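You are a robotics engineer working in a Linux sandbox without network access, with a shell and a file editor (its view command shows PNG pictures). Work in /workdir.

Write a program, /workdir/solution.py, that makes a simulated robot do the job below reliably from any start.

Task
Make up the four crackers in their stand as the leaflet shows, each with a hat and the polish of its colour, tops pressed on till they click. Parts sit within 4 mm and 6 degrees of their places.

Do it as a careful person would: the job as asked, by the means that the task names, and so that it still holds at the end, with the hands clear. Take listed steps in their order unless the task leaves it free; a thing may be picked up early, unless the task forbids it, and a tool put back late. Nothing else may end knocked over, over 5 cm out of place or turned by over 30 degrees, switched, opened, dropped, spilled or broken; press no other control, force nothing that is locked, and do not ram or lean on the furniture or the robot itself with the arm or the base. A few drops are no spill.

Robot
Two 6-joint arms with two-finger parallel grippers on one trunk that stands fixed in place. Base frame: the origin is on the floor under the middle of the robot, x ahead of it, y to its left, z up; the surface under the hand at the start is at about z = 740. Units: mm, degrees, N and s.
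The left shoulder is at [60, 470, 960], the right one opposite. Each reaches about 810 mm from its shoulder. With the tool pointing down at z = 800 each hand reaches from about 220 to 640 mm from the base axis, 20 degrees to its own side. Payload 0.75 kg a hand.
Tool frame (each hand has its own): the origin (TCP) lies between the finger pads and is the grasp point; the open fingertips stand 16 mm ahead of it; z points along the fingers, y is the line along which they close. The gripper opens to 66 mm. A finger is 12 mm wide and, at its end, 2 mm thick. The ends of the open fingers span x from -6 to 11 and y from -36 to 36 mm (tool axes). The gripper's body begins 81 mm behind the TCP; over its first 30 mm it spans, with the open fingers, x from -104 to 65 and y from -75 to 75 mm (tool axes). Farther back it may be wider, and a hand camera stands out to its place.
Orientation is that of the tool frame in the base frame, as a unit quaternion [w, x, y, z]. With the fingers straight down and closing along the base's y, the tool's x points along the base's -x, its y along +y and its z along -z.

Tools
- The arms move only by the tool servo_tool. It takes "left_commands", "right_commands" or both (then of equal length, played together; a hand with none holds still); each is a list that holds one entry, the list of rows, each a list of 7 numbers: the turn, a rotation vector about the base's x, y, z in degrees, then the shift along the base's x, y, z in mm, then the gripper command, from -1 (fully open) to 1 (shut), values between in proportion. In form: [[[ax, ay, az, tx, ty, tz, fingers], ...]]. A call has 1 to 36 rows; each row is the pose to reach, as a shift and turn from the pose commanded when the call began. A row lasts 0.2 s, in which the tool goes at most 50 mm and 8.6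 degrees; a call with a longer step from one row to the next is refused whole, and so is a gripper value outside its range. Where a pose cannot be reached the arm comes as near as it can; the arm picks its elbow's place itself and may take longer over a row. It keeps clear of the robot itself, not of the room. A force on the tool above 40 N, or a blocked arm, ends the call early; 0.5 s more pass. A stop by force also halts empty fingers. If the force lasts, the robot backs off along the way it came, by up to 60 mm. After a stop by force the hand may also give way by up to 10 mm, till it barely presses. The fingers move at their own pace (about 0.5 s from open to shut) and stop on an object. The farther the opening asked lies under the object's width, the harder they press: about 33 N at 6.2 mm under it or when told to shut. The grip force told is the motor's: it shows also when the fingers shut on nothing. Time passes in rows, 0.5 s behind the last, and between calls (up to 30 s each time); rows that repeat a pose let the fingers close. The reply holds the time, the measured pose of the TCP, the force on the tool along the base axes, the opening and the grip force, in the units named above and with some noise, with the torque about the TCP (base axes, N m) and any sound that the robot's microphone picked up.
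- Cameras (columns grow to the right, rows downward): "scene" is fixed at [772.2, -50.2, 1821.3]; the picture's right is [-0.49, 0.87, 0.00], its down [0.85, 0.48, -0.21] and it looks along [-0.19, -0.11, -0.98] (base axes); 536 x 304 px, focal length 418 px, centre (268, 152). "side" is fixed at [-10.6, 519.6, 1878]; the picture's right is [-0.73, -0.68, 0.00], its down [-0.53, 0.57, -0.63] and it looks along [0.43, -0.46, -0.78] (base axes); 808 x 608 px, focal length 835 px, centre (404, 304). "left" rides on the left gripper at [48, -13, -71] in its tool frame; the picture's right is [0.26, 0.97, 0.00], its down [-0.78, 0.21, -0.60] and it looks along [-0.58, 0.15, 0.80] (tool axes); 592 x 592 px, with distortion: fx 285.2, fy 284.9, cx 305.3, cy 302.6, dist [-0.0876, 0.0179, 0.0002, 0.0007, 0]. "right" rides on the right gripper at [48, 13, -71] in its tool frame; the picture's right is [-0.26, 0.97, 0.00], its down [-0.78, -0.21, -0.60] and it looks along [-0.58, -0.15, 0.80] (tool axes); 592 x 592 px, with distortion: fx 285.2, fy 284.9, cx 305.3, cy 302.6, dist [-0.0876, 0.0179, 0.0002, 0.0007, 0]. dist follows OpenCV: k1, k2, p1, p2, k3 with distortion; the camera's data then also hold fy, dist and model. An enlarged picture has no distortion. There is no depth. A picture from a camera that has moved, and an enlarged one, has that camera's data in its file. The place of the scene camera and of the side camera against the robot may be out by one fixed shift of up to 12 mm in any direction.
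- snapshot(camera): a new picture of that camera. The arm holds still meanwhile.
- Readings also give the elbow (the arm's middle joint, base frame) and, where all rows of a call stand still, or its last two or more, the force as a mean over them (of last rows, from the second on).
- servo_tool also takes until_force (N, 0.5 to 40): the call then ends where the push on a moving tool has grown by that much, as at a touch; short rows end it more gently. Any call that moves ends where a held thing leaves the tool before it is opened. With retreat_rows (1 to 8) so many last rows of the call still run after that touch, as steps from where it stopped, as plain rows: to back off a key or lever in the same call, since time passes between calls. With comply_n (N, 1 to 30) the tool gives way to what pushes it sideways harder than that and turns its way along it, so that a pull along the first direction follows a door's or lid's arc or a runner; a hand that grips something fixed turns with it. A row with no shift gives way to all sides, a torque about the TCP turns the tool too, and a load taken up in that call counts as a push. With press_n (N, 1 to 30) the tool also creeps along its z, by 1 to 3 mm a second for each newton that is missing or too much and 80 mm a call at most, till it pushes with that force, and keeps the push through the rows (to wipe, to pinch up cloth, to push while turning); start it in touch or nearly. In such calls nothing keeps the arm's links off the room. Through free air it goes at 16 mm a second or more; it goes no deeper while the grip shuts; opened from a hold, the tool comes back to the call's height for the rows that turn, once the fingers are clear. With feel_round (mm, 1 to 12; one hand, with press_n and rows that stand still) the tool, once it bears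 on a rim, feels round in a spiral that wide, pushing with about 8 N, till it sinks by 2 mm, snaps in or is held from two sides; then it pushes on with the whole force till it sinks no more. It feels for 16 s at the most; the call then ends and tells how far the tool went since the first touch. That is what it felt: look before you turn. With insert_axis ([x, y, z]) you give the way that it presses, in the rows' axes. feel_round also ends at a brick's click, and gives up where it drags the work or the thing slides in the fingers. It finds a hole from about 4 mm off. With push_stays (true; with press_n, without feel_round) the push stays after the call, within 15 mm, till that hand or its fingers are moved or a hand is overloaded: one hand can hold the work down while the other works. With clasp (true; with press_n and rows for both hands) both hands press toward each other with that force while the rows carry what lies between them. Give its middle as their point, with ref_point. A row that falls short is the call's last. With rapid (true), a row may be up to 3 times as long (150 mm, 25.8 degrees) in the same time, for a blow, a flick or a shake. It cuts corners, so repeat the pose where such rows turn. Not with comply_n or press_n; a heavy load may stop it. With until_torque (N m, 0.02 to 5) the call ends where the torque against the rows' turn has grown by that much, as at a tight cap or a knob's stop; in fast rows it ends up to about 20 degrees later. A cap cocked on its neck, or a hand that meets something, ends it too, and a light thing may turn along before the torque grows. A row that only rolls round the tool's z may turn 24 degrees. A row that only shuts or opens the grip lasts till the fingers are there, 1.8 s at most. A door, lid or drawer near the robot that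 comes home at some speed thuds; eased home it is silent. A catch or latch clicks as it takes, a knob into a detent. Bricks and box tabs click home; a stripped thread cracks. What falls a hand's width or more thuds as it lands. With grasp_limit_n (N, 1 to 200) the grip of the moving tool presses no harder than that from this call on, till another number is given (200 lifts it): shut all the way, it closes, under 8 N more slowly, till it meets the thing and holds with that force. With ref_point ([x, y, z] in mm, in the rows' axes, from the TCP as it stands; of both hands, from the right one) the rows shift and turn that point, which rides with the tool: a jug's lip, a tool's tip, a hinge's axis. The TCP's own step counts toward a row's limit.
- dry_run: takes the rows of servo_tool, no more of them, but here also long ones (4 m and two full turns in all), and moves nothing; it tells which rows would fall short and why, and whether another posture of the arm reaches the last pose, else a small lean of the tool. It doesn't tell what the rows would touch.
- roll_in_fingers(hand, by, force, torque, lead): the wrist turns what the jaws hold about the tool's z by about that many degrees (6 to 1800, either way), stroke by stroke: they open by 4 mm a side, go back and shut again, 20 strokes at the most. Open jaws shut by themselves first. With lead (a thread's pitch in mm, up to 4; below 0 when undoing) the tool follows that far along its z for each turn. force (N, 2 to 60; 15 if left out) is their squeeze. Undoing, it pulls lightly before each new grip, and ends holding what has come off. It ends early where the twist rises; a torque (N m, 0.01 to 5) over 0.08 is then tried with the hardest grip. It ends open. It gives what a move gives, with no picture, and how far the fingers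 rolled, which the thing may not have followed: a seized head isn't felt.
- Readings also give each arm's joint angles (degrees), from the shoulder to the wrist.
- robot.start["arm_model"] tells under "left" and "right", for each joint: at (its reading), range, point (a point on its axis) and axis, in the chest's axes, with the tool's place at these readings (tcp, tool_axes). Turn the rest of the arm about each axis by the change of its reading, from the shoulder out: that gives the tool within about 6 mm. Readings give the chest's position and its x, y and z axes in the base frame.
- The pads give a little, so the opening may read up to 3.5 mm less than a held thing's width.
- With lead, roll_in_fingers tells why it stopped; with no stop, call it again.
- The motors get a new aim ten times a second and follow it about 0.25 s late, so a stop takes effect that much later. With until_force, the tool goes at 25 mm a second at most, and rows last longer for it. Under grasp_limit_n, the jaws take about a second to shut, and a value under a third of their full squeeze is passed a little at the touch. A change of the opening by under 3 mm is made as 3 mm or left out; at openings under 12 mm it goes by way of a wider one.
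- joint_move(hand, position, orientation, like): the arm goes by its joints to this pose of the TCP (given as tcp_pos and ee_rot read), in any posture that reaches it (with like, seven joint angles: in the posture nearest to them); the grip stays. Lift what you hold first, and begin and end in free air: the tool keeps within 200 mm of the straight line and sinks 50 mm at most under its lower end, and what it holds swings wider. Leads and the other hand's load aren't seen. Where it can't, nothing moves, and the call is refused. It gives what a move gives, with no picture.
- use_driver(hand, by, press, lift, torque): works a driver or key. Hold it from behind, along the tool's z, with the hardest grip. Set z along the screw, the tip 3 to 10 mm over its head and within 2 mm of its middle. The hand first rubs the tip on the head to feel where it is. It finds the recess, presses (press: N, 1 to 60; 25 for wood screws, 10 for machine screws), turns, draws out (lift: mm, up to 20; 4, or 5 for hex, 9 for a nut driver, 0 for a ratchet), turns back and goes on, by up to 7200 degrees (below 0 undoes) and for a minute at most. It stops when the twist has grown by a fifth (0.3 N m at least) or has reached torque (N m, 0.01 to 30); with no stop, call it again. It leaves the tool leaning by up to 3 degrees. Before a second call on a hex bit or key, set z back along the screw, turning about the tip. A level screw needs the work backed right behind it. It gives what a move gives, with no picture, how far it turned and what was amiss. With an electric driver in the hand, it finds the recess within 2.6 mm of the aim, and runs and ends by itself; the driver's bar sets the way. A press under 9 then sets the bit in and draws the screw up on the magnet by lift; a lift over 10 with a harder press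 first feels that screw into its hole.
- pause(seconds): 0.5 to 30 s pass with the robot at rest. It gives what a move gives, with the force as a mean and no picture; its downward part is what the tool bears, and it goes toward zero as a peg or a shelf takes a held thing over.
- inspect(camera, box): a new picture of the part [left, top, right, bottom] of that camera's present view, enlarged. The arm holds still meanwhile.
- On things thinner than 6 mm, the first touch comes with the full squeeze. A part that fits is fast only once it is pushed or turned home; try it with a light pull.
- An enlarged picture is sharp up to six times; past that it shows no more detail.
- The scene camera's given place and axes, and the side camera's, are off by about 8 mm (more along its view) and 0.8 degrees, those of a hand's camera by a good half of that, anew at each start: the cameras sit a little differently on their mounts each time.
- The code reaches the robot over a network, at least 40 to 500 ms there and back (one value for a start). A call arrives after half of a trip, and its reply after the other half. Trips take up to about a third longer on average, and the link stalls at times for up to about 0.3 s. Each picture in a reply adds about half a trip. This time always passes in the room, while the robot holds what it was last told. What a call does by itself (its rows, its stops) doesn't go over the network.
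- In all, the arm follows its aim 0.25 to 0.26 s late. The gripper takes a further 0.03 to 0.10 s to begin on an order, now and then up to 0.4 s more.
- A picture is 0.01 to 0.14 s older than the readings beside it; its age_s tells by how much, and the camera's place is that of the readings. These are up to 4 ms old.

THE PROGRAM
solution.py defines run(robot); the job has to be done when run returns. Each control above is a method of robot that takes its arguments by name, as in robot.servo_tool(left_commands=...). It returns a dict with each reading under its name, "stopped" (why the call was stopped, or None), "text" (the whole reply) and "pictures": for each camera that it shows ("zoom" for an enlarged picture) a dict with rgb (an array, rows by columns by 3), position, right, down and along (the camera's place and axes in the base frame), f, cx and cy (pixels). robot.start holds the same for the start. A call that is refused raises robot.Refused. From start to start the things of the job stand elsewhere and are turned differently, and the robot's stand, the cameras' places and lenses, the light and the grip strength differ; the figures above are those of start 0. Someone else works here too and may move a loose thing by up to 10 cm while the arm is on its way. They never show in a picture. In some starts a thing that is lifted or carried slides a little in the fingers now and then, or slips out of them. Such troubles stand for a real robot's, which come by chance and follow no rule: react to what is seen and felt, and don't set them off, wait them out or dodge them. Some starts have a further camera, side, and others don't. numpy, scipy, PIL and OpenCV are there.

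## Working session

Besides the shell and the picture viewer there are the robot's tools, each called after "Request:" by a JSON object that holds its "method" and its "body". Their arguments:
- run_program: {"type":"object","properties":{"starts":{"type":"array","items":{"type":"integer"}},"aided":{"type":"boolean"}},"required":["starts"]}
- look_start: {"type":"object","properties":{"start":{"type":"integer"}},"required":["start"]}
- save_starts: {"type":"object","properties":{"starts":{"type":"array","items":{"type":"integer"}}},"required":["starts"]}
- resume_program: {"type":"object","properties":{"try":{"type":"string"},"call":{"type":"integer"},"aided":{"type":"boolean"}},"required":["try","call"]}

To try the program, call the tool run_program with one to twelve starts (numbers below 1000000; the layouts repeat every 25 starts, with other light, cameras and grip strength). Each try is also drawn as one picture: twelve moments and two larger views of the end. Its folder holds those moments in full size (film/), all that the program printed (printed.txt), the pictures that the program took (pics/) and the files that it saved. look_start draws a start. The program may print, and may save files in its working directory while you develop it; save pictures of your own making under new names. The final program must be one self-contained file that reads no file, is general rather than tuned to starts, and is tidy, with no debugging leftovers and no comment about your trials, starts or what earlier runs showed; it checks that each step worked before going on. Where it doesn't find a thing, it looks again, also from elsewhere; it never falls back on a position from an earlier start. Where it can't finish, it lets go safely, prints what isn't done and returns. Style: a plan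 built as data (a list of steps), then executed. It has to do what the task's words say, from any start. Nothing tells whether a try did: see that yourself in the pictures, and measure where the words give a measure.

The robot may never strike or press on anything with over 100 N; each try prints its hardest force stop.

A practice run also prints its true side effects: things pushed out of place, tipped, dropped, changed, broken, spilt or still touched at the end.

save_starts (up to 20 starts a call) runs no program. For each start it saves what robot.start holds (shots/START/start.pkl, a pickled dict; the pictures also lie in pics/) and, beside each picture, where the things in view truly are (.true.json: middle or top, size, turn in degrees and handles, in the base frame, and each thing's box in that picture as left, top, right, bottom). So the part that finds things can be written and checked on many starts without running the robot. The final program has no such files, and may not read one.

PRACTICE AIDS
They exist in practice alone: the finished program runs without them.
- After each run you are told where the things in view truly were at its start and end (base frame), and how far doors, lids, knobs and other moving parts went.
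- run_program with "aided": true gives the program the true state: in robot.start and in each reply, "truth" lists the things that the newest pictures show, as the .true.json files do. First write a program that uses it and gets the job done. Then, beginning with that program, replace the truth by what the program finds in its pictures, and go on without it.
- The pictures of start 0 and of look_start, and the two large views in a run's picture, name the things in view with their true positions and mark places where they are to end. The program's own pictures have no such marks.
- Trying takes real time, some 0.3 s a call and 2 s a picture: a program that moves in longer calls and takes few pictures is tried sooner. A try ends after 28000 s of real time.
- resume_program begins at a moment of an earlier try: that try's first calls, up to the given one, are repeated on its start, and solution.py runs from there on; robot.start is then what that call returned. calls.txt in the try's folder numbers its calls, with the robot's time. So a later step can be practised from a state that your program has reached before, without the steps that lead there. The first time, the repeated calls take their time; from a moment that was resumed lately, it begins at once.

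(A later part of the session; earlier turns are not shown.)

```bash
cd /workdir; cat src/a_math.py src/b_shapes.py
```

```text
import itertools
from dataclasses import dataclass, replace
from functools import cached_property

import cv2
import numpy as np
from scipy.spatial import ConvexHull
from scipy.spatial.transform import Rotation

# ------------------------------------------------------------------------------------ geometry

X, Y, Z = np.eye(3)


def unit(v):
    return v / np.maximum(np.linalg.norm(v, axis=-1, keepdims=True), 1e-9)


def length(v):
    return np.linalg.norm(v, axis=-1)


def turn(vector):
    """The rotation matrix of a rotation vector in degrees."""
    return cv2.Rodrigues(np.radians(np.asarray(vector, float)))[0]


def turn_of(matrix):
    """The rotation vector, in degrees, of a rotation matrix."""
    return Rotation.from_matrix(matrix).as_rotvec(degrees=True)


def about(axis, degrees):
    """The rotation matrices of any array of angles about one axis."""
    angle, cross = np.radians(degrees)[..., None, None], np.cross(np.eye(3), axis)
    return np.eye(3) + np.sin(angle) * cross + (1 - np.cos(angle)) * (cross @ cross)


def angle_between(a, b):
    return np.degrees(np.arctan2(length(np.cross(a, b)), np.sum(a * b, -1)))


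def swing(a, b):
    """The shortest rotation that takes direction a to direction b."""
    return turn(unit(np.cross(a, b) + 1e-8 * X) * angle_between(a, b))


def heading(degrees):
    return about(Z, degrees) @ X


def bearing(v):
    return np.degrees(np.arctan2(v[..., 1], v[..., 0]))


class Pose:
    """A rigid motion, or an array of them: rotation matrix R and position p."""

    def __init__(self, R=None, p=(0, 0, 0)):
        self.R = np.eye(3) if R is None else np.asarray(R, float)
        self.p = np.zeros(self.R.shape[:-1]) + p

    def __matmul__(self, other):
        return Pose(self.R @ other.R, (self.R @ other.p[..., None])[..., 0] + self.p)

    def __getitem__(self, index):
        return Pose(self.R[index], self.p[index])

    def __call__(self, points):
        return np.asarray(points, float) @ self.R.swapaxes(-1, -2) + (self.p[..., None, :] if self.p.ndim > 1 else self.p)

    @property
    def inv(self):
        return Pose(self.R.swapaxes(-1, -2)) @ Pose(p=-self.p)

    @property
    def axis(self):
        return self.R[..., 2]

    def shifted(self, by):
        return Pose(self.R, self.p + by)

    def nudged(self, twist):
        """Shifted by twist[:3] and turned about its own origin by twist[3:]."""
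        return Pose(turn(twist[3:]) @ self.R, self.p + twist[:3])

    def twist_to(self, other):
        return np.r_[other.p - self.p, turn_of(other.R @ self.R.T)]


# -------------------------------------------------------------------------------------- shapes

NOTHING, RED, GREEN, GOLD, BLUE, PINK, CREAM, BLACK, WOOD, OWN = range(10)
COLOURS = {RED: "red", GREEN: "green", GOLD: "gold", BLUE: "blue"}
PARTS = ("base", "hat", "polish", "top")
TABLE = 740.0


class Lathe:
    """A solid of revolution. Each (radius, height, material) begins a stretch of its profile."""

    def __init__(self, profile, at=(0, 0, 0)):
        self.at = np.array(at, float)
        self.r, self.h, materials = np.array(profile, float).T
        self.materials = materials[:-1].astype(int)
        r, low, high = self.r.max(), self.h.min(), self.h.max()
        self.corners = self.at + list(itertools.product((-r, r), (-r, r), (low, high)))

    def trace(self, eye, rays):
        """How far each ray goes till it meets the solid, and the material there."""
        (ox, oy, oz), (dx, dy, dz) = eye - self.at, rays.T[:, :, None]
        r0, r1, h0, h1 = self.r[:-1], self.r[1:], self.h[:-1], self.h[1:]
        flat = h0 == h1
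        with np.errstate(all="ignore"):
            slope = (r1 - r0) / (h1 - h0)
            r_eye = r0 + slope * (oz - h0)
            a = dx * dx + dy * dy - (slope * dz) ** 2
            b = ox * dx + oy * dy - r_eye * slope * dz
            root = np.sqrt(b * b - a * (ox * ox + oy * oy - r_eye**2))
            t = np.where(flat, (h0 - oz) / dz, np.stack([(-b - root) / a, (-b + root) / a]))
            along = np.where(flat, (np.hypot(ox + t * dx, oy + t * dy) - r0) / (r1 - r0),
                             (oz + t * dz - h0) / (h1 - h0))
            t = np.where((t > 0) & (along >= 0) & (along <= 1), t, np.inf).min(0)
        return t.min(1), self.materials[t.argmin(1)]

    def edges(self, eye, step):
        """Points and tangents of the rims, and of the contour as seen from the eye."""
        ox, oy, oz = eye - self.at
        points, tangents = [], []
        for r, h in sorted(set(zip(self.r, self.h))):
            if r > 0:
                f = np.linspace(0, 2 * np.pi, max(10, int(2 * np.pi * r / step)), endpoint=False)
                points.append(np.c_[r * np.cos(f), r * np.sin(f), h + 0 * f])
                tangents.append(np.c_[-np.sin(f), np.cos(f), 0 * f])
        for r0, r1, h0, h1 in zip(self.r, self.r[1:], self.h, self.h[1:]):
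            if h1 - h0 < 3:
                continue
            cosine = (r0 + (r1 - r0) * (oz - h0) / (h1 - h0)) / max(np.hypot(ox, oy), 1e-6)
            for side in (-1, 1) if abs(cosine) < 1 else ():
                out = heading(np.degrees(np.arctan2(oy, ox) + side * np.arccos(cosine)))
                line = along_line(r0 * out + h0 * Z, r1 * out + h1 * Z, step)
                points.append(line[0])
                tangents.append(line[1])
        return np.vstack(points) + self.at, np.vstack(tangents)


class Hull:
    """A convex solid of one material; lines are the pairs of corners that show as edges."""

    def __init__(self, corners, material, lines=()):
        self.corners, self.material, self.lines = np.array(corners, float), material, lines
        self.planes = np.unique(ConvexHull(self.corners).equations.round(6), axis=0)

    def trace(self, eye, rays):
        toward = rays @ self.planes[:, :3].T
        with np.errstate(all="ignore"):
            t = -(self.planes[:, :3] @ eye + self.planes[:, 3]) / toward
        enter = np.where(toward < 0, t, -np.inf).max(1)
        leave = np.where(toward > 0, t, np.inf).min(1)
        return np.where((enter > 0) & (enter < leave), enter, np.inf), np.full(len(rays), self.material)

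    def edges(self, eye, step):
        lines = [along_line(self.corners[i], self.corners[j], step) for i, j in self.lines]
        return [np.vstack([np.empty((0, 3))] + [line[k] for line in lines]) for k in (0, 1)]


def along_line(a, b, step):
    n = max(2, int(length(b - a) / step))
    return a + np.outer((np.arange(n) + 0.5) / n, b - a), np.tile(unit(b - a), (n, 1))


def slab(low, high, material):
    """A box whose upper face shows its edges."""
    return Hull(list(itertools.product(*zip(low, high))), material, ((1, 3), (3, 7), (7, 5), (5, 1)))


class Shape:
    def __init__(self, *solids):
        self.solids = solids
        corners = np.vstack([solid.corners for solid in solids])
        self.low, self.high = corners.min(0), corners.max(0)
        self.middle, self.reach = (self.low + self.high) / 2, length(self.high - self.low) / 2


SOCKETS = {colour: np.array([80.0 * i - 120, 7.2, 8.0]) for i, colour in enumerate(COLOURS)}
RING = [(32, 0, WOOD), (32, 26, WOOD), (26.7, 26, WOOD), (24.8, 24, WOOD), (24.8, 0, WOOD)]
SHAPES = {
    "base": Shape(Lathe([(0, 0, OWN), (24, 0, OWN), (24, 31.7, OWN), (11.3, 45, CREAM), (11.3, 52, OWN),
                         (24, 63.3, OWN), (24, 88.7, OWN), (20.8, 88.7, CREAM), (20.8, 102, CREAM),
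                         (18.3, 102, CREAM), (18.3, 88.3, OWN), (18.3, 66, OWN), (0, 66, OWN)])),
    "top": Shape(Lathe([(0, 52, OWN), (22.4, 52, OWN), (22.4, 0, OWN), (24, 0, OWN), (24, 55, OWN),
                        (11.3, 66.8, CREAM), (11.3, 73.2, OWN), (24, 86, OWN), (24, 118, OWN),
                        (22.8, 118, OWN), (22.8, 88, OWN), (0, 88, OWN)])),
    "hat": Shape(Lathe([(11.8, 0, PINK), (16, 0, PINK), (16, 21.5, GOLD), (16, 26.5, PINK), (16, 48, PINK),
                        (13, 48, PINK), (11.8, 46.8, PINK), (11.8, 0, PINK)])),
    "polish": Shape(Lathe([(0, 0, OWN), (11, 0, OWN), (11, 32, OWN), (7, 35.5, BLACK), (7, 66, BLACK),
                           (0, 66, BLACK)])),
    "stand": Shape(slab((-165, -47.5, 0), (165, 47.5, 8), WOOD),
                   *[Lathe(RING, at) for at in SOCKETS.values()],
                   *[slab((at[0] - 25, -45.5, 8), (at[0] + 25, -29.5, 8.2), colour)
                     for colour, at in SOCKETS.items()]),
    "leaflet": Shape(Hull([(x, y, z) for x, z in ((0, 0), (148, 257), (148, 0)) for y in (-212, 212)], CREAM,
                          ((0, 1), (1, 3), (3, 2), (2, 0)))),
}


@dataclass(eq=False)
class Thing:
    """Something with a shape and a pose. A part's origin is the middle of its lower end."""

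    kind: str
    colour: int
    pose: Pose
    shape: Shape = None

    def __post_init__(self):
        self.shape = self.shape or SHAPES[self.kind]

    def __str__(self):
        return f"{COLOURS.get(self.colour, 'the')} {self.kind}"

    @property
    def middle(self):
        return self.pose(self.shape.middle)

    @property
    def height(self):
        return self.shape.high[2]

    @property
    def radius(self):
        return self.shape.high[0]

    @property
    def lying(self):
        return abs(self.pose.axis[2]) < 0.5

    def at(self, pose):
        return replace(self, pose=pose)

    def nudge(self, twist):
        self.pose = self.pose.nudged(twist)


def trace(things, eye, rays):
    """How far each ray goes till it meets one of the things, and the material there."""
    far, seen = np.full(len(rays), np.inf), np.full(len(rays), NOTHING)
    for thing in things:
        local_eye, local_rays = thing.pose.inv(eye), rays @ thing.pose.R
        for solid in thing.shape.solids:
            low, high = solid.corners.min(0), solid.corners.max(0)
            offset = (low + high) / 2 - local_eye
            near = np.flatnonzero(offset @ offset - (local_rays @ offset) ** 2 < (high - low) @ (high - low) / 4)
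            if len(near):
                t, material = solid.trace(local_eye, local_rays[near])
                first = t < far[near]
                far[near[first]] = t[first]
                seen[near[first]] = np.where(material == OWN, thing.colour, material)[first]
    return far, seen


def distance(thing, points):
    """How far points lie outside a thing, a part counting as a solid cylinder."""
    local = thing.pose.inv(points)
    if thing.kind == "leaflet":
        planes = thing.shape.solids[0].planes
        return (local @ planes[:, :3].T + planes[:, 3]).max(-1)
    beyond = np.abs(local - thing.shape.middle) - (thing.shape.high - thing.shape.middle)
    if thing.kind in PARTS:
        beyond = np.stack([np.hypot(local[..., 0], local[..., 1]) - thing.radius, beyond[..., 2]], -1)
    return length(np.maximum(beyond, 0)) + np.minimum(beyond.max(-1), 0)


# The corners of a finger in the tool's frame, with y counted from half the opening.
FINGER = np.array([(-2, 0.07, 16), (10, 0.17, 16), (7.74, 2.49, 16), (-21.63, 5.39, -40), (18.55, 24.09, -36),
                   (-28, 7, -58), (26, 7, -58), (22, 31, -53), (-20, 31, -53)])
FINGER_EDGES = ((0, 1), (0, 3), (2, 4))


def fingers(tool, opening):
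    return Thing("fingers", BLACK, tool, Shape(*[Hull((FINGER + opening / 2 * Y) * [1, side, 1], BLACK)
                                                 for side in (1, -1)]))
```

```bash
cd /workdir; cat src/c_vision.py src/c_z_find.py
```

```text
# -------------------------------------------------------------------------------------- vision

# How each material looks: (from, to, softness) of hue in degrees, of saturation and of brightness.
ANY = (-999, 999, 1)
LOOKS = {RED: ((-12, 10, 6), (0.5, 2, 0.3), (0.1, 2, 0.08)), GREEN: ((105, 175, 20), (0.2, 2, 0.35), (0.07, 2, 0.08)),
         GOLD: ((36, 56, 6), (0.45, 2, 0.2), (0.15, 2, 0.08)), BLUE: ((200, 255, 20), (0.2, 2, 0.35), (0.1, 2, 0.08)),
         PINK: ((-48, -12, 6), (0.25, 0.72, 0.12), (0.12, 2, 0.08)), CREAM: (ANY, (-1, 0.27, 0.12), (0.4, 2, 0.12)),
         BLACK: (ANY, (-1, 0.38, 0.12), (-1, 0.29, 0.14)), WOOD: ((30, 42, 6), (0.42, 0.75, 0.12), (0.2, 2, 0.08))}


class View:
    """A picture with its lens, and the camera's pose as the robot tells it."""

    def __init__(self, image, pose, focal, centre, distortion):
        self.image, self.pose, self.focal, self.centre, self.distortion = image, pose, focal, centre, distortion
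        self.size = np.array(image.shape[1::-1])

    @classmethod
    def of(cls, picture):
        u, _, v = np.linalg.svd(np.array([picture["right"], picture["down"], picture["along"]], float).T)
        return cls(np.asarray(picture["rgb"], np.float32), Pose(u @ v, picture["position"]),
                   np.array([picture["f"], picture.get("fy", picture["f"])]),
                   np.array([picture["cx"], picture["cy"]]) - 0.5, np.array(picture.get("dist", [0] * 5), float))

    @cached_property
    def halved(self):
        return View(cv2.pyrDown(self.image), self.pose, self.focal / 2, self.centre / 2, self.distortion)

    @cached_property
    def likeness(self):
        """For each pixel and material, how much it looks like that material (0 to 1)."""
        hue, saturation, brightness = cv2.split(cv2.cvtColor(cv2.blur(self.image, (2, 2)) / 255, cv2.COLOR_RGB2HSV))
        values = np.where(hue > 280, hue - 360, hue), saturation, brightness
        maps = np.zeros((OWN, *hue.shape), np.float32)
        for material, ranges in LOOKS.items():
            fits = [np.minimum(v - low, high - v) / soft for v, (low, high, soft) in zip(values, ranges)]
            maps[material] = np.clip(0.5 + np.minimum.reduce(fits), 0, 1)
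        return maps

    @cached_property
    def slopes(self):
        """The direction of each pixel's edge as a doubled angle, fading where there is no edge."""
        gx, gy = (cv2.Sobel(self.image, cv2.CV_32F, *d) / 8 for d in ((1, 0), (0, 1)))
        xx, xy, yy = (cv2.GaussianBlur((a * b).sum(2), (0, 0), 0.7) for a, b in ((gx, gx), (gx, gy), (gy, gy)))
        return np.stack([xx - yy, 2 * xy]) / (xx + yy + 40)

    def project(self, camera, points):
        """The pixels of points, seen by the camera at this pose."""
        local = camera.inv(points)
        x, y = np.moveaxis(np.clip(local[..., :2] / np.maximum(local[..., 2:], 1.0), -1.6, 1.6), -1, 0)
        k1, k2, p1, p2, k3 = self.distortion
        r2 = x * x + y * y
        radial = 1 + r2 * (k1 + r2 * (k2 + r2 * k3))
        return np.stack([x * radial + 2 * p1 * x * y + p2 * (r2 + 2 * x * x),
                         y * radial + 2 * p2 * x * y + p1 * (r2 + 2 * y * y)], -1) * self.focal + self.centre

    def rays(self, camera, pixels):
        flat = ((np.asarray(pixels, float) - self.centre) / self.focal).reshape(-1, 1, 2)
        flat = cv2.undistortPoints(flat, np.eye(3), self.distortion).reshape(-1, 2)
        return unit(np.c_[flat, np.ones(len(flat))]) @ camera.R.T

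    def holds(self, pixels, margin=0):
        return ((pixels >= margin) & (pixels <= self.size - 1 - margin)).all(-1)

    def lookup(self, maps, layers, pixels):
        u, v = np.moveaxis(np.clip(np.rint(pixels), 0, self.size - 1).astype(int), -1, 0)
        return maps[layers, v, u]

    def grain(self, camera, thing):
        """Millimetres to a pixel at the thing."""
        return max(camera.inv(thing.middle)[2], 0.5 * length(thing.middle - camera.p), 40) / self.focal[0]


class Outline:
    """The edges of a thing that a view ought to show, with the materials on their two sides."""

    def __init__(self, view, camera, thing, others=(), spacing=3.0):
        eye = thing.pose.inv(camera.p)
        edges = [solid.edges(eye, spacing * view.grain(camera, thing)) for solid in thing.shape.solids]
        points, tangents = (np.vstack([edge[k] for edge in edges]) for k in (0, 1))
        inside = view.holds(view.project(camera, thing.pose(points)), 3)
        points, tangents = points[inside], tangents[inside]
        sight = thing.pose(points) - camera.p
        distance = np.linalg.norm(sight, axis=1)
        across = unit(np.cross(sight, tangents @ thing.pose.R.T))
        gap = across * (1.3 * distance / view.focal[0])[:, None]
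        far, seen = trace([thing, *others], camera.p, unit(np.vstack([sight, sight - gap, sight + gap])))
        shows = far[:len(points)] > distance - 0.7
        self.sides = seen.reshape(3, -1)[1:, shows]
        self.points, self.tangents, self.across = points[shows], tangents[shows], across[shows]

    def __len__(self):
        return len(self.points)

    def drawn(self, view, camera, pose):
        """Pixels and unit normals of the edges with the thing at this pose."""
        pixels = view.project(camera, pose(self.points))
        along = unit(view.project(camera, pose(self.points + 0.1 * self.tangents)) - pixels)
        normals = np.c_[along[:, 1], -along[:, 0]]
        side = view.project(camera, pose(self.points) + 0.1 * self.across) - pixels
        return pixels, normals * np.sign((normals * side).sum(1))[:, None]

    def agreement(self, view, pixels, normals):
        """How well the colours beside these pixels (edges by candidates) suit the edges, 0 to 1."""
        a, b = self.sides[:, :, None]
        before, behind = pixels - 1.6 * normals[:, None], pixels + 1.6 * normals[:, None]
        like = [[view.lookup(view.likeness, material, at) for at in (before, behind)] for material in (a, b)]
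        first = np.where(a == NOTHING, 1 - like[1][0], like[0][0])
        second = np.where(b == NOTHING, 1 - like[0][1], like[1][1])
        dark = np.maximum(view.lookup(view.likeness, BLACK, before), view.lookup(view.likeness, BLACK, behind))
        return (0.2 + 0.8 * first) * (0.2 + 0.8 * second) * np.where((a == BLACK) | (b == BLACK), 1, 1 - 0.8 * dark)

    def measure(self, view, pixels, normals, reach):
        """For each edge, how far along its normal the picture has it, and how surely (0 to 1)."""
        steps = np.arange(-np.ceil(reach) - 2, np.ceil(reach) + 3)
        line = pixels[:, None] + normals[:, None] * steps[:, None]
        along = np.c_[-normals[:, 1], normals[:, 0]][:, None]
        colours = sum(cv2.remap(view.image, (line + k * along).astype(np.float32), None, cv2.INTER_LINEAR,
                                borderMode=cv2.BORDER_REPLICATE) for k in (-1, 0, 1)) / 3
        jump = np.linalg.norm(colours[:, 2:] - colours[:, :-2], axis=2)
        before, here, behind = jump[:, :-2], jump[:, 1:-1], jump[:, 2:]
        offset = steps[2:-2] + np.clip(0.5 * (behind - before) / np.maximum(2 * here - before - behind, 1e-3), -1, 1)
        sure = ((here >= before) & (here >= behind)) * np.clip((here - 4) / 16, 0, 1)
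        sure *= self.agreement(view, line[:, 2:-2], normals)
        best = np.arange(len(pixels)), (sure * np.exp(-1.5 * (offset / reach) ** 2)).argmax(1)
        return offset[best], sure[best]

    def scores(self, view, pixels, normals, shifts):
        """For each shift in the picture, the summed likeness of what lies there to the edges."""
        at = pixels[:, None] + shifts
        nx, ny = normals.T[:, :, None]
        edge = view.lookup(view.slopes, 0, at) * (nx * nx - ny * ny) + view.lookup(view.slopes, 1, at) * 2 * nx * ny
        return ((0.25 + 0.75 * np.maximum(edge, 0)) * self.agreement(view, at, normals) * view.holds(at)).sum(0)


def coarsened(view, camera, thing, grain):
    """The view, halved till a pixel is about so many millimetres at the thing."""
    while view.grain(camera, thing) < grain / 1.4:
        view = view.halved
    return view


def search(view, camera, things, others, reach, grain):
    """The turn of the sight, within reach (mm at the things), that best suits the things, and its score."""
    view = coarsened(view, camera, things[0], grain)
    radius = int(reach / view.grain(camera, things[0])) + 1
    shifts = np.stack(np.meshgrid(*[np.arange(-radius, radius + 1.0)] * 2), -1).reshape(-1, 2)
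    shifts = shifts[length(shifts) <= radius]
    total, drawn = np.zeros(len(shifts)), [np.empty((0, 2))]
    for thing in things:
        outline = Outline(view, camera, thing, [t for t in (*things, *others) if t is not thing])
        if len(outline):
            pixels, normals = outline.drawn(view, camera, thing.pose)
            total += outline.scores(view, pixels, normals, shifts)
            drawn.append(pixels)
    drawn = np.vstack(drawn)
    if len(drawn) < 8:
        return np.eye(3), 0.0
    return swing(*view.rays(camera, [drawn.mean(0), drawn.mean(0) + shifts[total.argmax()]])), total.max() / len(drawn)


class Fit:
    """A camera and some things, moved from where they are believed till their edges lie on a picture's.

    The covariance has three shifts and three turns for the camera, then for each thing. For each
    thing, seen counts the edge points in view and quality is the share that the picture bears out.
    Others and riders only hide things; the riders move with the camera.
    """

    def __init__(self, view, camera, things, covariance, others=(), grain=1.5, start=None, riders=()):
        self.camera, self.things = start or camera, [thing.at(thing.pose) for thing in things]
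        prior, levels = np.linalg.inv(covariance), [view]
        while levels[-1].grain(camera, things[0]) < grain / 1.4:
            levels.append(levels[-1].halved)
        self.twists = np.r_[camera.twist_to(self.camera), np.zeros(6 * len(things))]
        for level, reaches in [(levels[-1], (5, 4))] + [(level, (3, 2.5, 2)) for level in levels[::-1]]:
            scene = [*self.things, *others, *[rider.at(self.camera @ camera.inv @ rider.pose) for rider in riders]]
            outlines = [Outline(level, self.camera, thing, [t for t in scene if t is not thing]) for thing in self.things]
            for reach in reaches:
                information, pull = self.evidence(level, outlines, reach)
                self.twists += np.linalg.solve(prior + information, pull - prior @ self.twists)
                self.camera = camera.nudged(self.twists[:6])
                for found, thing, twist in zip(self.things, things, self.twists[6:].reshape(-1, 6)):
                    found.pose = thing.pose.nudged(twist)
        self.covariance = np.linalg.inv(prior + information)

    def evidence(self, view, outlines, reach):
        size = len(self.twists)
        information, pull = np.zeros((size, size)), np.zeros(size)
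        self.seen, self.quality = np.array([len(outline) for outline in outlines]), np.zeros(len(outlines))
        for k in np.flatnonzero(self.seen):
            outline, pose = outlines[k], self.things[k].pose
            pixels, normals = outline.drawn(view, self.camera, pose)
            offset, sure = outline.measure(view, pixels, normals, reach)
            self.quality[k] = np.mean(np.minimum(2 * sure, 1) * (np.abs(offset) < 1.5))
            points = pose(outline.points)
            slope = ((view.project(self.camera, points[:, None] + 0.1 * np.eye(3)) - pixels[:, None])
                     * normals[:, None]).sum(2) / 0.1
            jacobian = np.c_[-slope, -np.radians(np.cross(points - self.camera.p, slope)),
                             slope, np.radians(np.cross(points - pose.p, slope))]
            weighted, rows = jacobian.T * sure / (2 + (4 * offset / reach) ** 2), np.r_[:6, 6 * k + 6:6 * k + 12]
            information[np.ix_(rows, rows)] += weighted @ jacobian
            pull[rows] += weighted @ offset
        return information, pull

    @property
    def overall(self):
        return self.quality @ self.seen / max(self.seen.sum(), 1)


def fit_alone(view, camera, thing, spread, others=(), grain=1.5):
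    """The fit of one thing to a picture whose camera is known."""
    return Fit(view, camera, [thing], np.diag(np.r_[np.full(6, 1e-3), spread] ** 2), others, grain)


def fit_mount(view, mount, opening):
    """The hand camera's true pose in the tool's frame, found from the edges of the empty fingers."""
    ends = [(FINGER[list(edge)] + opening / 2 * Y) * [1, side, 1] for side in (1, -1) for edge in FINGER_EDGES]
    points, tangents = map(np.vstack, zip(*[along_line(a + 0.1 * (b - a), b - 0.1 * (b - a), 1.4) for a, b in ends]))
    core = np.outer(np.sign(points[:, 1]), (opening / 2 + 9) * Y) - 20 * Z
    prior, camera, bright = np.array([3, 3, 3, 0.3, 0.3, 0.3]) ** -2.0, mount, view.image.max(2)
    for reach in (45, 35, 25, 18, 12, 8, 6, 4, 3, 3):
        pixels = view.project(camera, points)
        along = unit(view.project(camera, points + 0.1 * tangents) - pixels)
        normals = np.c_[along[:, 1], -along[:, 0]]
        normals *= np.sign(((pixels - view.project(camera, core)) * normals).sum(1))[:, None]
        steps = np.arange(-reach - 3.0, reach + 4)
        line = (pixels[:, None] + normals[:, None] * steps[:, None]).astype(np.float32)
        profile = cv2.remap(bright, line, None, cv2.INTER_LINEAR, borderMode=cv2.BORDER_REPLICATE)
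        rise = profile[:, 2:] - profile[:, :-2]
        before, here, behind = rise[:, 1:-3], rise[:, 2:-2], rise[:, 3:-1]
        offsets = steps[3:-3] + np.clip(0.5 * (behind - before) / np.maximum(2 * here - before - behind, 1e-3), -1, 1)
        sure = np.clip(here / 40, 0, 1) * (profile[:, :-6] < 75) * (here >= np.maximum(before, behind))
        sure *= np.exp(-(offsets / reach) ** 2) * view.holds(pixels, 4)[:, None]
        best = np.arange(len(points)), sure.argmax(1)
        offset = offsets[best]
        jacobian = np.stack([((view.project(camera.nudged(0.01 * e), points) - pixels) * normals).sum(1) / 0.01
                             for e in np.eye(6)], 1)
        weights = sure[best] / (1 + (offset / (0.35 * reach)) ** 2)
        weighted = jacobian.T * weights
        camera = camera.nudged(np.linalg.solve(weighted @ jacobian + np.diag(prior),
                                               weighted @ offset + prior * camera.twist_to(mount)))
    return camera, float(np.mean((weights > 0.2) & (np.abs(offset) < 1)))


def stitched(tiles, low, high, grain):
    """Pictures from one place, joined into a view straight down on the table between two corners."""
    eye, size = tiles[0].pose.p, np.ceil((high - low)[::-1] / grain).astype(int)
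    whole = View(np.zeros((*size[::-1], 3), np.float32), Pose(np.array([-Y, -X, -Z]).T, eye),
                 np.full(2, (eye[2] - TABLE) / grain), (high - eye[:2])[::-1] / grain, np.zeros(5))
    rays = whole.rays(whole.pose, np.stack(np.meshgrid(*map(np.arange, size)), -1)).reshape(*size[::-1], 3)
    for tile in tiles:
        pixels = tile.project(tile.pose, eye + 1000 * rays)
        inside = tile.holds(pixels)
        whole.image[inside] = cv2.remap(tile.image, pixels.astype(np.float32), None, cv2.INTER_CUBIC)[inside].clip(0, 255)
    return whole


# ------------------------------------------------------------------------------ finding things

# The stretch of table that the arms can reach.
NEAR_CORNER, FAR_CORNER = np.array([150.0, -860.0]), np.array([1020.0, 600.0])


def on_plane(eye, rays, height):
    return eye + rays * (height - eye[2]) / np.minimum(rays[..., 2:], -1e-3)


def in_reach(point):
    return (point[:2] > NEAR_CORNER + 30).all() and (point[:2] < FAR_CORNER - 80).all()


def resting_ways(thing):
    """The ways in which a part can rest on the table, each with its middle over the origin."""
    turns = [np.eye(3)] + [swing(Z, heading(yaw)) for yaw in range(0, 180 if thing.kind == "hat" else 360, 15)]
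    return [Pose(R, (TABLE + (thing.height / 2 if R[2, 2] ** 2 > 0.5 else thing.radius)) * Z - R @ thing.shape.middle)
            for R in turns]


def resting_spread(thing, loose):
    """How far the pose of something that rests on the table may be out, if it is loose by so many mm."""
    turning = 0.01 if thing.kind in PARTS and not thing.lying else 1.5 * loose * 40 / thing.shape.reach
    return np.array([loose, loose, 0.2, 0.1, 0.1, turning])


def spots(view, camera, material, known, size=5.0):
    """Rays to the patches of a material in a top view that none of the known things accounts for."""
    grain = (camera.p[2] - TABLE) / view.focal[0]
    amount = cv2.GaussianBlur(view.likeness[material], (0, 0), size / grain)
    peaks = (amount > 0.12) & (amount >= cv2.dilate(amount, np.ones((3, 3))))
    pixels, kept = np.argwhere(peaks)[np.argsort(-amount[peaks]), ::-1].astype(float), np.empty((0, 2))
    if len(pixels):
        for pixel in pixels[np.isinf(trace(known, camera.p, view.rays(camera, pixels))[0])]:
            if len(kept) < 14 and (length(kept - pixel) > 4.5 * size / grain).all():
                kept = np.vstack([kept, pixel])
    return view.rays(camera, kept) if len(kept) else np.empty((0, 3))


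def guesses(view, camera, thing, known):
    """Rough poses at which a top view may show the thing."""
    if thing.kind == "leaflet":
        return [Pose(about(Z, yaw), on_plane(camera.p, ray, TABLE + 130)).shifted(-about(Z, yaw) @ [75, 0, 130])
                for ray in spots(view, camera, CREAM, known, 70) for yaw in range(-24, 25, 8)]
    if thing.kind == "stand":
        tags = [(at * X + [0, -37.5, 8], point) for colour, at in SOCKETS.items()
                for point in on_plane(camera.p, spots(view, camera, colour, known), TABLE + 8)]
        return [Pose(about(Z, bearing(q - p)), p) @ Pose(p=-a) for (a, p), (b, q) in itertools.combinations(tags, 2)
                if b[0] > a[0] and abs(length(q - p) - length(b - a)) < 20]
    return [way.shifted(on_plane(camera.p, ray, way(thing.shape.middle)[2]) * [1, 1, 0])
            for ray in spots(view, camera, thing.colour, known) for way in resting_ways(thing)]


def slid(view, camera, thing, others, reach):
    """The thing, slid over the table to where it best suits the view, and its score."""
    sight, score = search(view, camera, [thing], others, reach, min(thing.shape.reach / 16, 10))
    middle = on_plane(camera.p, sight @ (thing.middle - camera.p), thing.middle[2])
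    return thing.at(thing.pose.shifted(middle - thing.middle)), score


def sightings(view, camera, thing, known):
    """The best few fits of a thing to a top view."""
    rough = [slid(view, camera, thing.at(pose), known, 0.6 * thing.shape.reach if thing.kind != "stand" else 20)
             for pose in guesses(view, camera, thing, known)]
    tried, fits = [], []
    for guess, _ in sorted(rough, key=lambda pair: -pair[1]):
        alike = [t for t in tried if length(t.middle - guess.middle) < 15 and length(turn_of(t.pose.R @ guess.pose.R.T)) < 25]
        if not alike and len(tried) < 7:
            tried.append(guess)
            fits.append(fit_alone(view, camera, guess, resting_spread(guess, 15), known, min(thing.shape.reach / 20, 8)))
    return fits


def overlap(a, b):
    """Whether two things would be in each other."""
    small, large = sorted((a, b), key=lambda thing: thing.shape.reach)
    core = small.pose(np.linspace(0.15, 0.85, 5)[:, None] * (small.shape.high * Z - small.shape.middle * Z)
                      + small.shape.middle * [1, 1, 0.5])
    return distance(large, core).min() < 0.5 * min(small.radius, 24)


def find(view, camera, wanted, known):
    """Looks for the wanted things in a top view, the large ones first. Gives their poses by thing."""
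    found, known = {}, list(known)
    for kinds in (["leaflet"], ["stand"], ["base", "top"], ["hat"], ["polish"]):
        sorts = {(thing.kind, thing.colour): thing for thing in wanted if thing.kind in kinds}
        fits = [fit for thing in sorts.values() for fit in sightings(view, camera, thing, known)]
        for fit in sorted(fits, key=lambda fit: -(fit.overall - 0.3) * fit.seen[0] ** 0.5):
            seen = fit.things[0]
            free = [t for t in wanted if (t.kind, t.colour) == (seen.kind, seen.colour) and t not in found]
            if (free and fit.overall > 0.45 and fit.seen[0] > 20 and in_reach(seen.middle)
                    and not any(overlap(seen, other) for other in known if other.kind in SHAPES)):
                found[free[0]] = seen.pose
                known.append(seen)
    return found
```

```bash
cd /workdir; cat src/d_arm.py src/e_world.py
```

```text
# ---------------------------------------------------------------------------------------- arms

UPPER_ARM, CRANK, FOREARM, HAND = np.hypot(300, 59.55), np.degrees(np.arctan2(59.55, 300)), 300.0, 200.0
FLANGE = np.array([[0, 0, 1.0], [0, 1, 0], [-1, 0, 0]])
# The joint angles kept to: short of the end stops, of the stretched elbow and of the straight wrist.
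LOWEST, HIGHEST = np.array([-150, -85, 27, -160, 14, -165.0]), np.array([150, 65, 158, 160, 118, 165.0])
PLAY = np.array([0.1, 1.12, 0.48, 0.22, 0.35, 0.18])  # degrees that a command must lead to overcome friction
STIFFNESS = np.array([43, 265, 227, 10, 37, 10.0])  # N m per radian
WIDE_OPEN = 66.0


class Trouble(Exception):
    """A step did not go as it should."""


def links(angles):
    """The elbow, the wrist, the tool's pose and the joints' axes, seen from the shoulder."""
    q = np.moveaxis(np.asarray(angles, float), -1, 0)
    waist = about(Z, q[0])
    forearm = waist @ about(Y, q[1] + q[2] - 90)
    rolled = forearm @ about(X, q[3])
    bent = rolled @ about(Y, q[4])
    elbow = (waist @ about(Y, q[1] + CRANK))[..., 2] * UPPER_ARM
    wrist = elbow + forearm[..., 0] * FOREARM
    axes = np.stack([waist[..., 2], waist[..., 1], waist[..., 1], rolled[..., 0], bent[..., 1], bent[..., 0]], -2)
    return elbow, wrist, Pose(bent @ about(X, q[5]) @ FLANGE, wrist + bent[..., 0] * HAND), axes


def joint_angles(tool):
    """The joint angles for tool poses seen from the shoulder; NaN where they are out of reach."""
    wrist = tool.p - tool.axis * HAND
    far, waist = length(wrist), bearing(wrist)
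    with np.errstate(invalid="ignore"):
        rise = np.arcsin(wrist[..., 2] / far) + np.arccos((UPPER_ARM**2 + far**2 - FOREARM**2) / (2 * UPPER_ARM * far))
        elbow = np.degrees(np.arccos((far**2 - UPPER_ARM**2 - FOREARM**2) / (2 * UPPER_ARM * FOREARM))) + CRANK
    shoulder = 90 - np.degrees(rise) - CRANK
    m = about(Y, 90 - shoulder - elbow) @ about(Z, -waist) @ tool.R @ FLANGE.T
    hand = np.arctan2(m[..., 1, 0], -m[..., 2, 0]), np.arccos(m[..., 0, 0].clip(-1, 1)), np.arctan2(m[..., 0, 1], m[..., 0, 2])
    return np.stack([waist, shoulder, elbow, *np.degrees(hand)], -1)


def levers(angles):
    """How far the TCP moves, in millimetres, for a degree of each joint."""
    elbow, wrist, tool, axes = links(angles)
    return np.radians(np.cross(axes, tool.p - [0 * elbow, 0 * elbow, elbow, wrist, wrist, wrist]))


def within_limits(angles):
    return ((angles >= LOWEST) & (angles <= HIGHEST)).all(-1)


def hand_pose(position, azimuth, tilt):
    """The tool pointing down, then tilted toward the azimuth."""
    return Pose(about(Z, azimuth) @ about(Y, 180 - tilt), position)


class Arm:
    """One arm: what it reads, what it is told, and how far both lie from the truth."""

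    # The spread of its hidden errors: of the joints' zeros, of its stand's pose and of the tool's pose.
    SPREAD = np.array([2, 1, 1.5, 3, 2, 1.5] + [4, 4, 3, 0.5, 0.5, 0.3] + [1, 1, 1.5, 0.3, 0.3, 0.3])

    # What these errors leave unexplained between one posture and another, put down to the tool's pose.
    WOBBLE = np.array([0.0] * 12 + [0.6, 0.6, 0.6, 0.15, 0.15, 0.15])

    def __init__(self, robot, name, side):
        self.robot, self.name, self.side = robot, name, side
        self.shoulder = np.array([60, 470 * side, 960.0])
        self.errors, self.play, self.last_way = np.zeros(18), PLAY.copy(), np.zeros(6)
        self.held, self.grasp, self.grip = None, None, WIDE_OPEN
        self.parked = np.array([50.0 * side, -45, 120, 0, 65, 0])
        self.read(robot.start)
        self.aim, self.looked_from = self.angles, self.angles
        view = View.of(robot.start["pictures"][name])
        self.told_mount = self.reading.inv @ view.pose
        self.mount, self.mount_quality = fit_mount(view, self.told_mount, self.opening)

    def read(self, reply):
        w, x, y, z = reply[f"{self.name}_ee_rot"]
        self.note(Pose(Rotation.from_quat([x, y, z, w]).as_matrix(), reply[f"{self.name}_tcp_pos"]))
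        self.opening = reply[f"{self.name}_opening"]
        self.force = np.array(reply.get(f"{self.name}_mean force", reply[f"{self.name}_force"]))

    def note(self, reading):
        self.reading, self.angles = reading, joint_angles(reading.shifted(-self.shoulder))

    def frames(self, errors=None):
        errors = self.errors if errors is None else errors
        return errors[:6], Pose(p=self.shoulder).nudged(errors[6:12]), Pose().nudged(errors[12:])

    def pose_at(self, angles, errors=None):
        """Where the tool truly is when the joints read so."""
        zeros, stand, tool = self.frames(errors)
        return stand @ links(angles + zeros)[2] @ tool

    def angles_for(self, pose):
        zeros, stand, tool = self.frames()
        return joint_angles(stand.inv @ pose @ tool.inv) - zeros

    @property
    def pose(self):
        return self.pose_at(self.angles)

    def camera(self, errors=None):
        return self.pose_at(self.angles, errors) @ self.mount

    def nudge(self, change):
        self.errors = self.errors + change

    def riders(self):
        """The fingers and what they hold, where they are now."""
        return [fingers(self.pose, self.opening)] + ([self.held.at(self.pose @ self.grasp)] if self.held else [])

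    def send(self, aims, **options):
        """Commands these joint angles, one row each."""
        for first in range(0, len(aims), 36):
            origin, batch = links(self.aim)[2], aims[first:first + 36]
            twists = [origin.twist_to(links(aim)[2]) for aim in batch]
            rows = [[*map(float, twist[3:]), *map(float, twist[:3]), 1 - 2 * self.grip / WIDE_OPEN] for twist in twists]
            reply = self.robot.servo_tool(**{f"{self.name}_commands": [rows]}, **options)
            self.read(reply)
            self.aim = np.array(batch[-1])
            if reply["stopped"]:
                self.aim = self.angles.copy()
                raise Trouble(f"the {self.name} arm {reply['stopped']}")
        return reply

    def follow(self, path, pace=40.0):
        """Moves the joints along a path, each command leading by the joint's play, and lets them relax."""
        points, aims, lead, way = [self.angles], [self.aim], self.aim - self.angles, np.zeros(6)
        for goal in path:
            step = goal - points[-1]
            way = np.where(np.abs(step) > 0.02, np.sign(step), way)
            lead = np.where(np.abs(step) > 0.02, way * self.play, lead)
            aims += between(aims[-1], points[-1] + lead, 45) if np.abs(aims[-1] - points[-1] - lead).max() > 0.1 else []
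            aims += between(aims[-1], goal + lead, pace)
            points.append(goal)
        start = self.angles
        self.send(aims[1:] + [aims[-1], points[-1]])
        miss = self.angles - points[-1]
        moved = (way != 0) & ((np.abs(self.angles - start) > 0.05) | (way * miss < 0))
        travel = np.abs(points[-1] - start)
        turned = (way == -self.last_way) & (travel > 0.7) & (travel.max() < 12) & (np.abs(miss) < PLAY)
        self.play = np.clip(self.play - 0.08 * turned * way * miss, 0.5 * PLAY, 1.6 * PLAY)
        self.aim = self.aim + moved * miss * min(1, 0.5 + travel.max() / 30)
        self.last_way = np.where(moved, way, self.last_way)


def between(start, goal, pace):
    """Even steps from one set of joint angles to another, short enough for a row."""
    probe = links(np.linspace(start, goal, 9))[2]
    turns = np.linalg.norm(turn_of(probe.R[1:] @ probe.R[:-1].swapaxes(1, 2)), axis=1)
    count = max(8 * length(np.diff(probe.p, axis=0)).max() / pace, 8 * turns.max() / min(7.5, pace / 3),
                np.abs(goal - start).max() / 9)
    return list(np.linspace(start, goal, int(count) + 2)[1:])


# ---------------------------------------------------------------------------- what is believed

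MISSING = 0.3  # a thing with a smaller share of its edges in the picture is not where it was believed


class SceneCamera:
    """The fixed camera over the table, used through enlarged pictures joined into one top view."""

    SPREAD, GRAIN = np.array([7, 7, 9, 0.7, 0.7, 0.5]), 1.3

    def __init__(self, robot):
        self.robot, self.whole = robot, View.of(robot.start["pictures"]["scene"])
        self.errors, self.told = np.zeros(6), None

    def camera(self, errors=None):
        return self.told.nudged(self.errors if errors is None else errors)

    def nudge(self, change):
        self.errors = self.errors + change

    def top_view(self):
        whole = self.whole
        zoom = np.clip((whole.pose.p[2] - TABLE) / whole.focal[0] / self.GRAIN, 1.5, 6)
        size = (whole.size / zoom).astype(int)
        starts = [np.linspace(0, full - part, int(np.ceil(full / (part - 3)))) for full, part in zip(whole.size, size)]
        table = np.stack(np.meshgrid(*np.linspace(NEAR_CORNER + 70, FAR_CORNER - 170, 40).T, [TABLE]), -1)
        pixels = whole.project(whole.pose, table.reshape(-1, 3))
        tiles = [View.of(self.robot.inspect(camera="scene", box=[*map(int, (*corner, *(corner + size)))])["pictures"]["zoom"])
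                 for corner in np.array(list(itertools.product(*starts)), int)
                 if ((pixels > corner + 2) & (pixels < corner + size - 2)).all(1).any()]
        view = stitched(tiles, NEAR_CORNER, FAR_CORNER, self.GRAIN)
        self.told = view.pose
        return view


class World:
    """The things on the table and the errors of the arms and the camera, as one Kalman filter."""

    def __init__(self, robot):
        self.robot, self.scene = robot, SceneCamera(robot)
        self.arms = [Arm(robot, "left", 1), Arm(robot, "right", -1)]
        self.stand = Thing("stand", WOOD, Pose())
        self.things = [Thing("leaflet", CREAM, Pose()), self.stand]
        self.things += [Thing(kind, PINK if kind == "hat" else colour, Pose()) for kind in PARTS for colour in COLOURS]
        self.known, self.rows, spreads = [], {}, []
        for item in (*self.arms, self.scene, *self.things):
            spread = getattr(item, "SPREAD", np.ones(6))
            self.rows[item] = np.arange(len(spread)) + len(spreads)
            spreads.extend(spread)
        self.covariance = np.diag(np.square(spreads))

    @property
    def lost(self):
        return [thing for thing in self.things if thing not in self.known and all(thing is not arm.held for arm in self.arms)]

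    def loosen(self, item, spread):
        self.covariance[self.rows[item], self.rows[item]] += np.square(spread)

    def put(self, thing, pose, spread):
        """Believes the thing to be at this pose, whatever was believed of it before."""
        thing.pose, self.known = pose, [other for other in self.known if other is not thing] + [thing]
        self.covariance[self.rows[thing]] = self.covariance[:, self.rows[thing]] = 0
        self.loosen(thing, spread)

    def forget(self, *things):
        self.known = [thing for thing in self.known if thing not in things]

    def absorb(self, source, view, things, riders=()):
        """Corrects the beliefs by a picture. Gives how well it shows each thing that is in full view."""
        camera, count = source.camera(), len(source.errors)
        reads = np.zeros((6 + 6 * len(things), len(self.covariance)))
        reads[:6, self.rows[source]] = np.transpose([camera.twist_to(source.camera(source.errors + 0.01 * e)) / 0.01
                                                     for e in np.eye(count)])
        reads[6:, np.concatenate([self.rows[thing] for thing in things])] = np.eye(6 * len(things))
        prior = reads @ self.covariance @ reads.T
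        others, spread = [thing for thing in self.known if thing not in things], np.sqrt(np.diag(prior))
        doubt = length(spread[:3]) + np.radians(length(spread[3:6])) * length(things[0].middle - camera.p)
        start = camera
        if doubt > 5 and source is not self.scene:
            sight, _ = search(view, camera, things, [*others, *riders], min(2.5 * doubt, 70), 3)
            start = Fit(view, camera, things, prior, others, 5, Pose(sight.T @ camera.R, camera.p), riders).camera
        fit = Fit(view, camera, things, prior, others, 2, start, riders)
        verdict = {thing: quality for thing, quality, seen in zip(things, fit.quality, fit.seen) if seen >= 30}
        agreeing = [thing for thing in things if verdict.get(thing, 1) > MISSING]
        if not any(thing in verdict for thing in agreeing):
            return verdict
        if len(agreeing) < len(things):
            return verdict | self.absorb(source, view, agreeing, riders)
        gain = self.covariance @ reads.T @ np.linalg.inv(prior)
        self.covariance -= gain @ (prior - fit.covariance) @ gain.T
        self.covariance = (self.covariance + self.covariance.T) / 2
        for item, rows in self.rows.items():
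            item.nudge(gain[rows] @ fit.twists)
        return verdict

    def seek(self, view, camera, riders=()):
        """Looks for the lost things in a top view. Gives those that it finds."""
        found = find(view, camera, self.lost, [*self.known, *riders])
        for thing, pose in found.items():
            self.put(thing, pose, resting_spread(thing.at(pose), 5 if riders else 30))
        return list(found)

    def survey(self):
        """With the scene camera: forgets what has left its place, and looks for all that is lost."""
        view = self.scene.top_view()
        for thing in self.known:
            fit = fit_alone(view, self.scene.camera(), thing, resting_spread(thing, 3), [t for t in self.known if t is not thing])
            if fit.seen[0] >= 30 and fit.overall < 0.2:
                self.forget(thing)
        if self.seek(view, self.scene.camera()):
            self.absorb(self.scene, view, self.known)

    def look(self, arm, focus=(), seeking=False):
        """Takes a picture with the hand's camera and corrects the beliefs. Gives how well it shows each thing."""
        view = View.of(self.robot.snapshot(camera=arm.name)["pictures"][arm.name])
        arm.note(view.pose @ arm.told_mount.inv)
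        self.loosen(arm, Arm.WOBBLE * min(1, 0.3 + np.abs(arm.angles - arm.looked_from).max() / 20))
        arm.looked_from = arm.angles
        verdict = {arm.held: self.refit_held(arm, view)} if arm.held else {}
        verdict |= self.absorb_nearest(arm, view, focus)
        if seeking and self.lost:
            level = stitched([View(view.image, arm.camera(), view.focal, view.centre, view.distortion)],
                             NEAR_CORNER, FAR_CORNER, SceneCamera.GRAIN)
            found = [thing for thing in self.seek(level, level.pose, arm.riders()) if thing.kind != "leaflet"]
            verdict |= self.absorb_nearest(arm, view, found) if found else {}
        return verdict

    def absorb_nearest(self, arm, view, focus):
        camera = arm.camera()
        shown = [thing for thing in self.known if thing.kind != "leaflet" and thing not in focus
                 and camera.inv(thing.middle)[2] > 20 and length(thing.middle - camera.p) < 600
                 and view.holds(view.project(camera, thing.middle), -60 if thing is self.stand else 0)]
        things = [*focus, *sorted(shown, key=lambda thing: length(thing.middle - camera.p) - thing.shape.reach)][:9]
        for thing in things:
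            self.loosen(thing, resting_spread(thing, 0.2) * [1, 1, 0.1, 0.1, 0.1, 1])
        return self.absorb(arm, view, things, arm.riders()) if things else {}

    def refit_held(self, arm, view):
        """Finds how the held part lies in the fingers. Gives how well the picture shows it there."""
        around = [fingers(Pose(), arm.opening), *[thing.at(arm.pose.inv @ thing.pose) for thing in self.known]]
        bite = Pose(p=[3, 0, 8])
        best = None
        for slide, pivot in [(0, 0), *itertools.product((0, -8, 8), (0, -12, 12, -25, 25))]:
            guess = bite @ Pose(about(Y, pivot)) @ bite.inv @ arm.grasp @ Pose(p=slide * Z)
            fit = fit_alone(view, arm.mount, arm.held.at(guess), [4, 2, 4, 3, 6, 3], around)
            best = max(fit, best or fit, key=lambda fit: fit.overall)
            if best.overall > 0.6:
                break
        if best.overall > MISSING:
            arm.grasp = best.things[0].pose
        return best.overall
```

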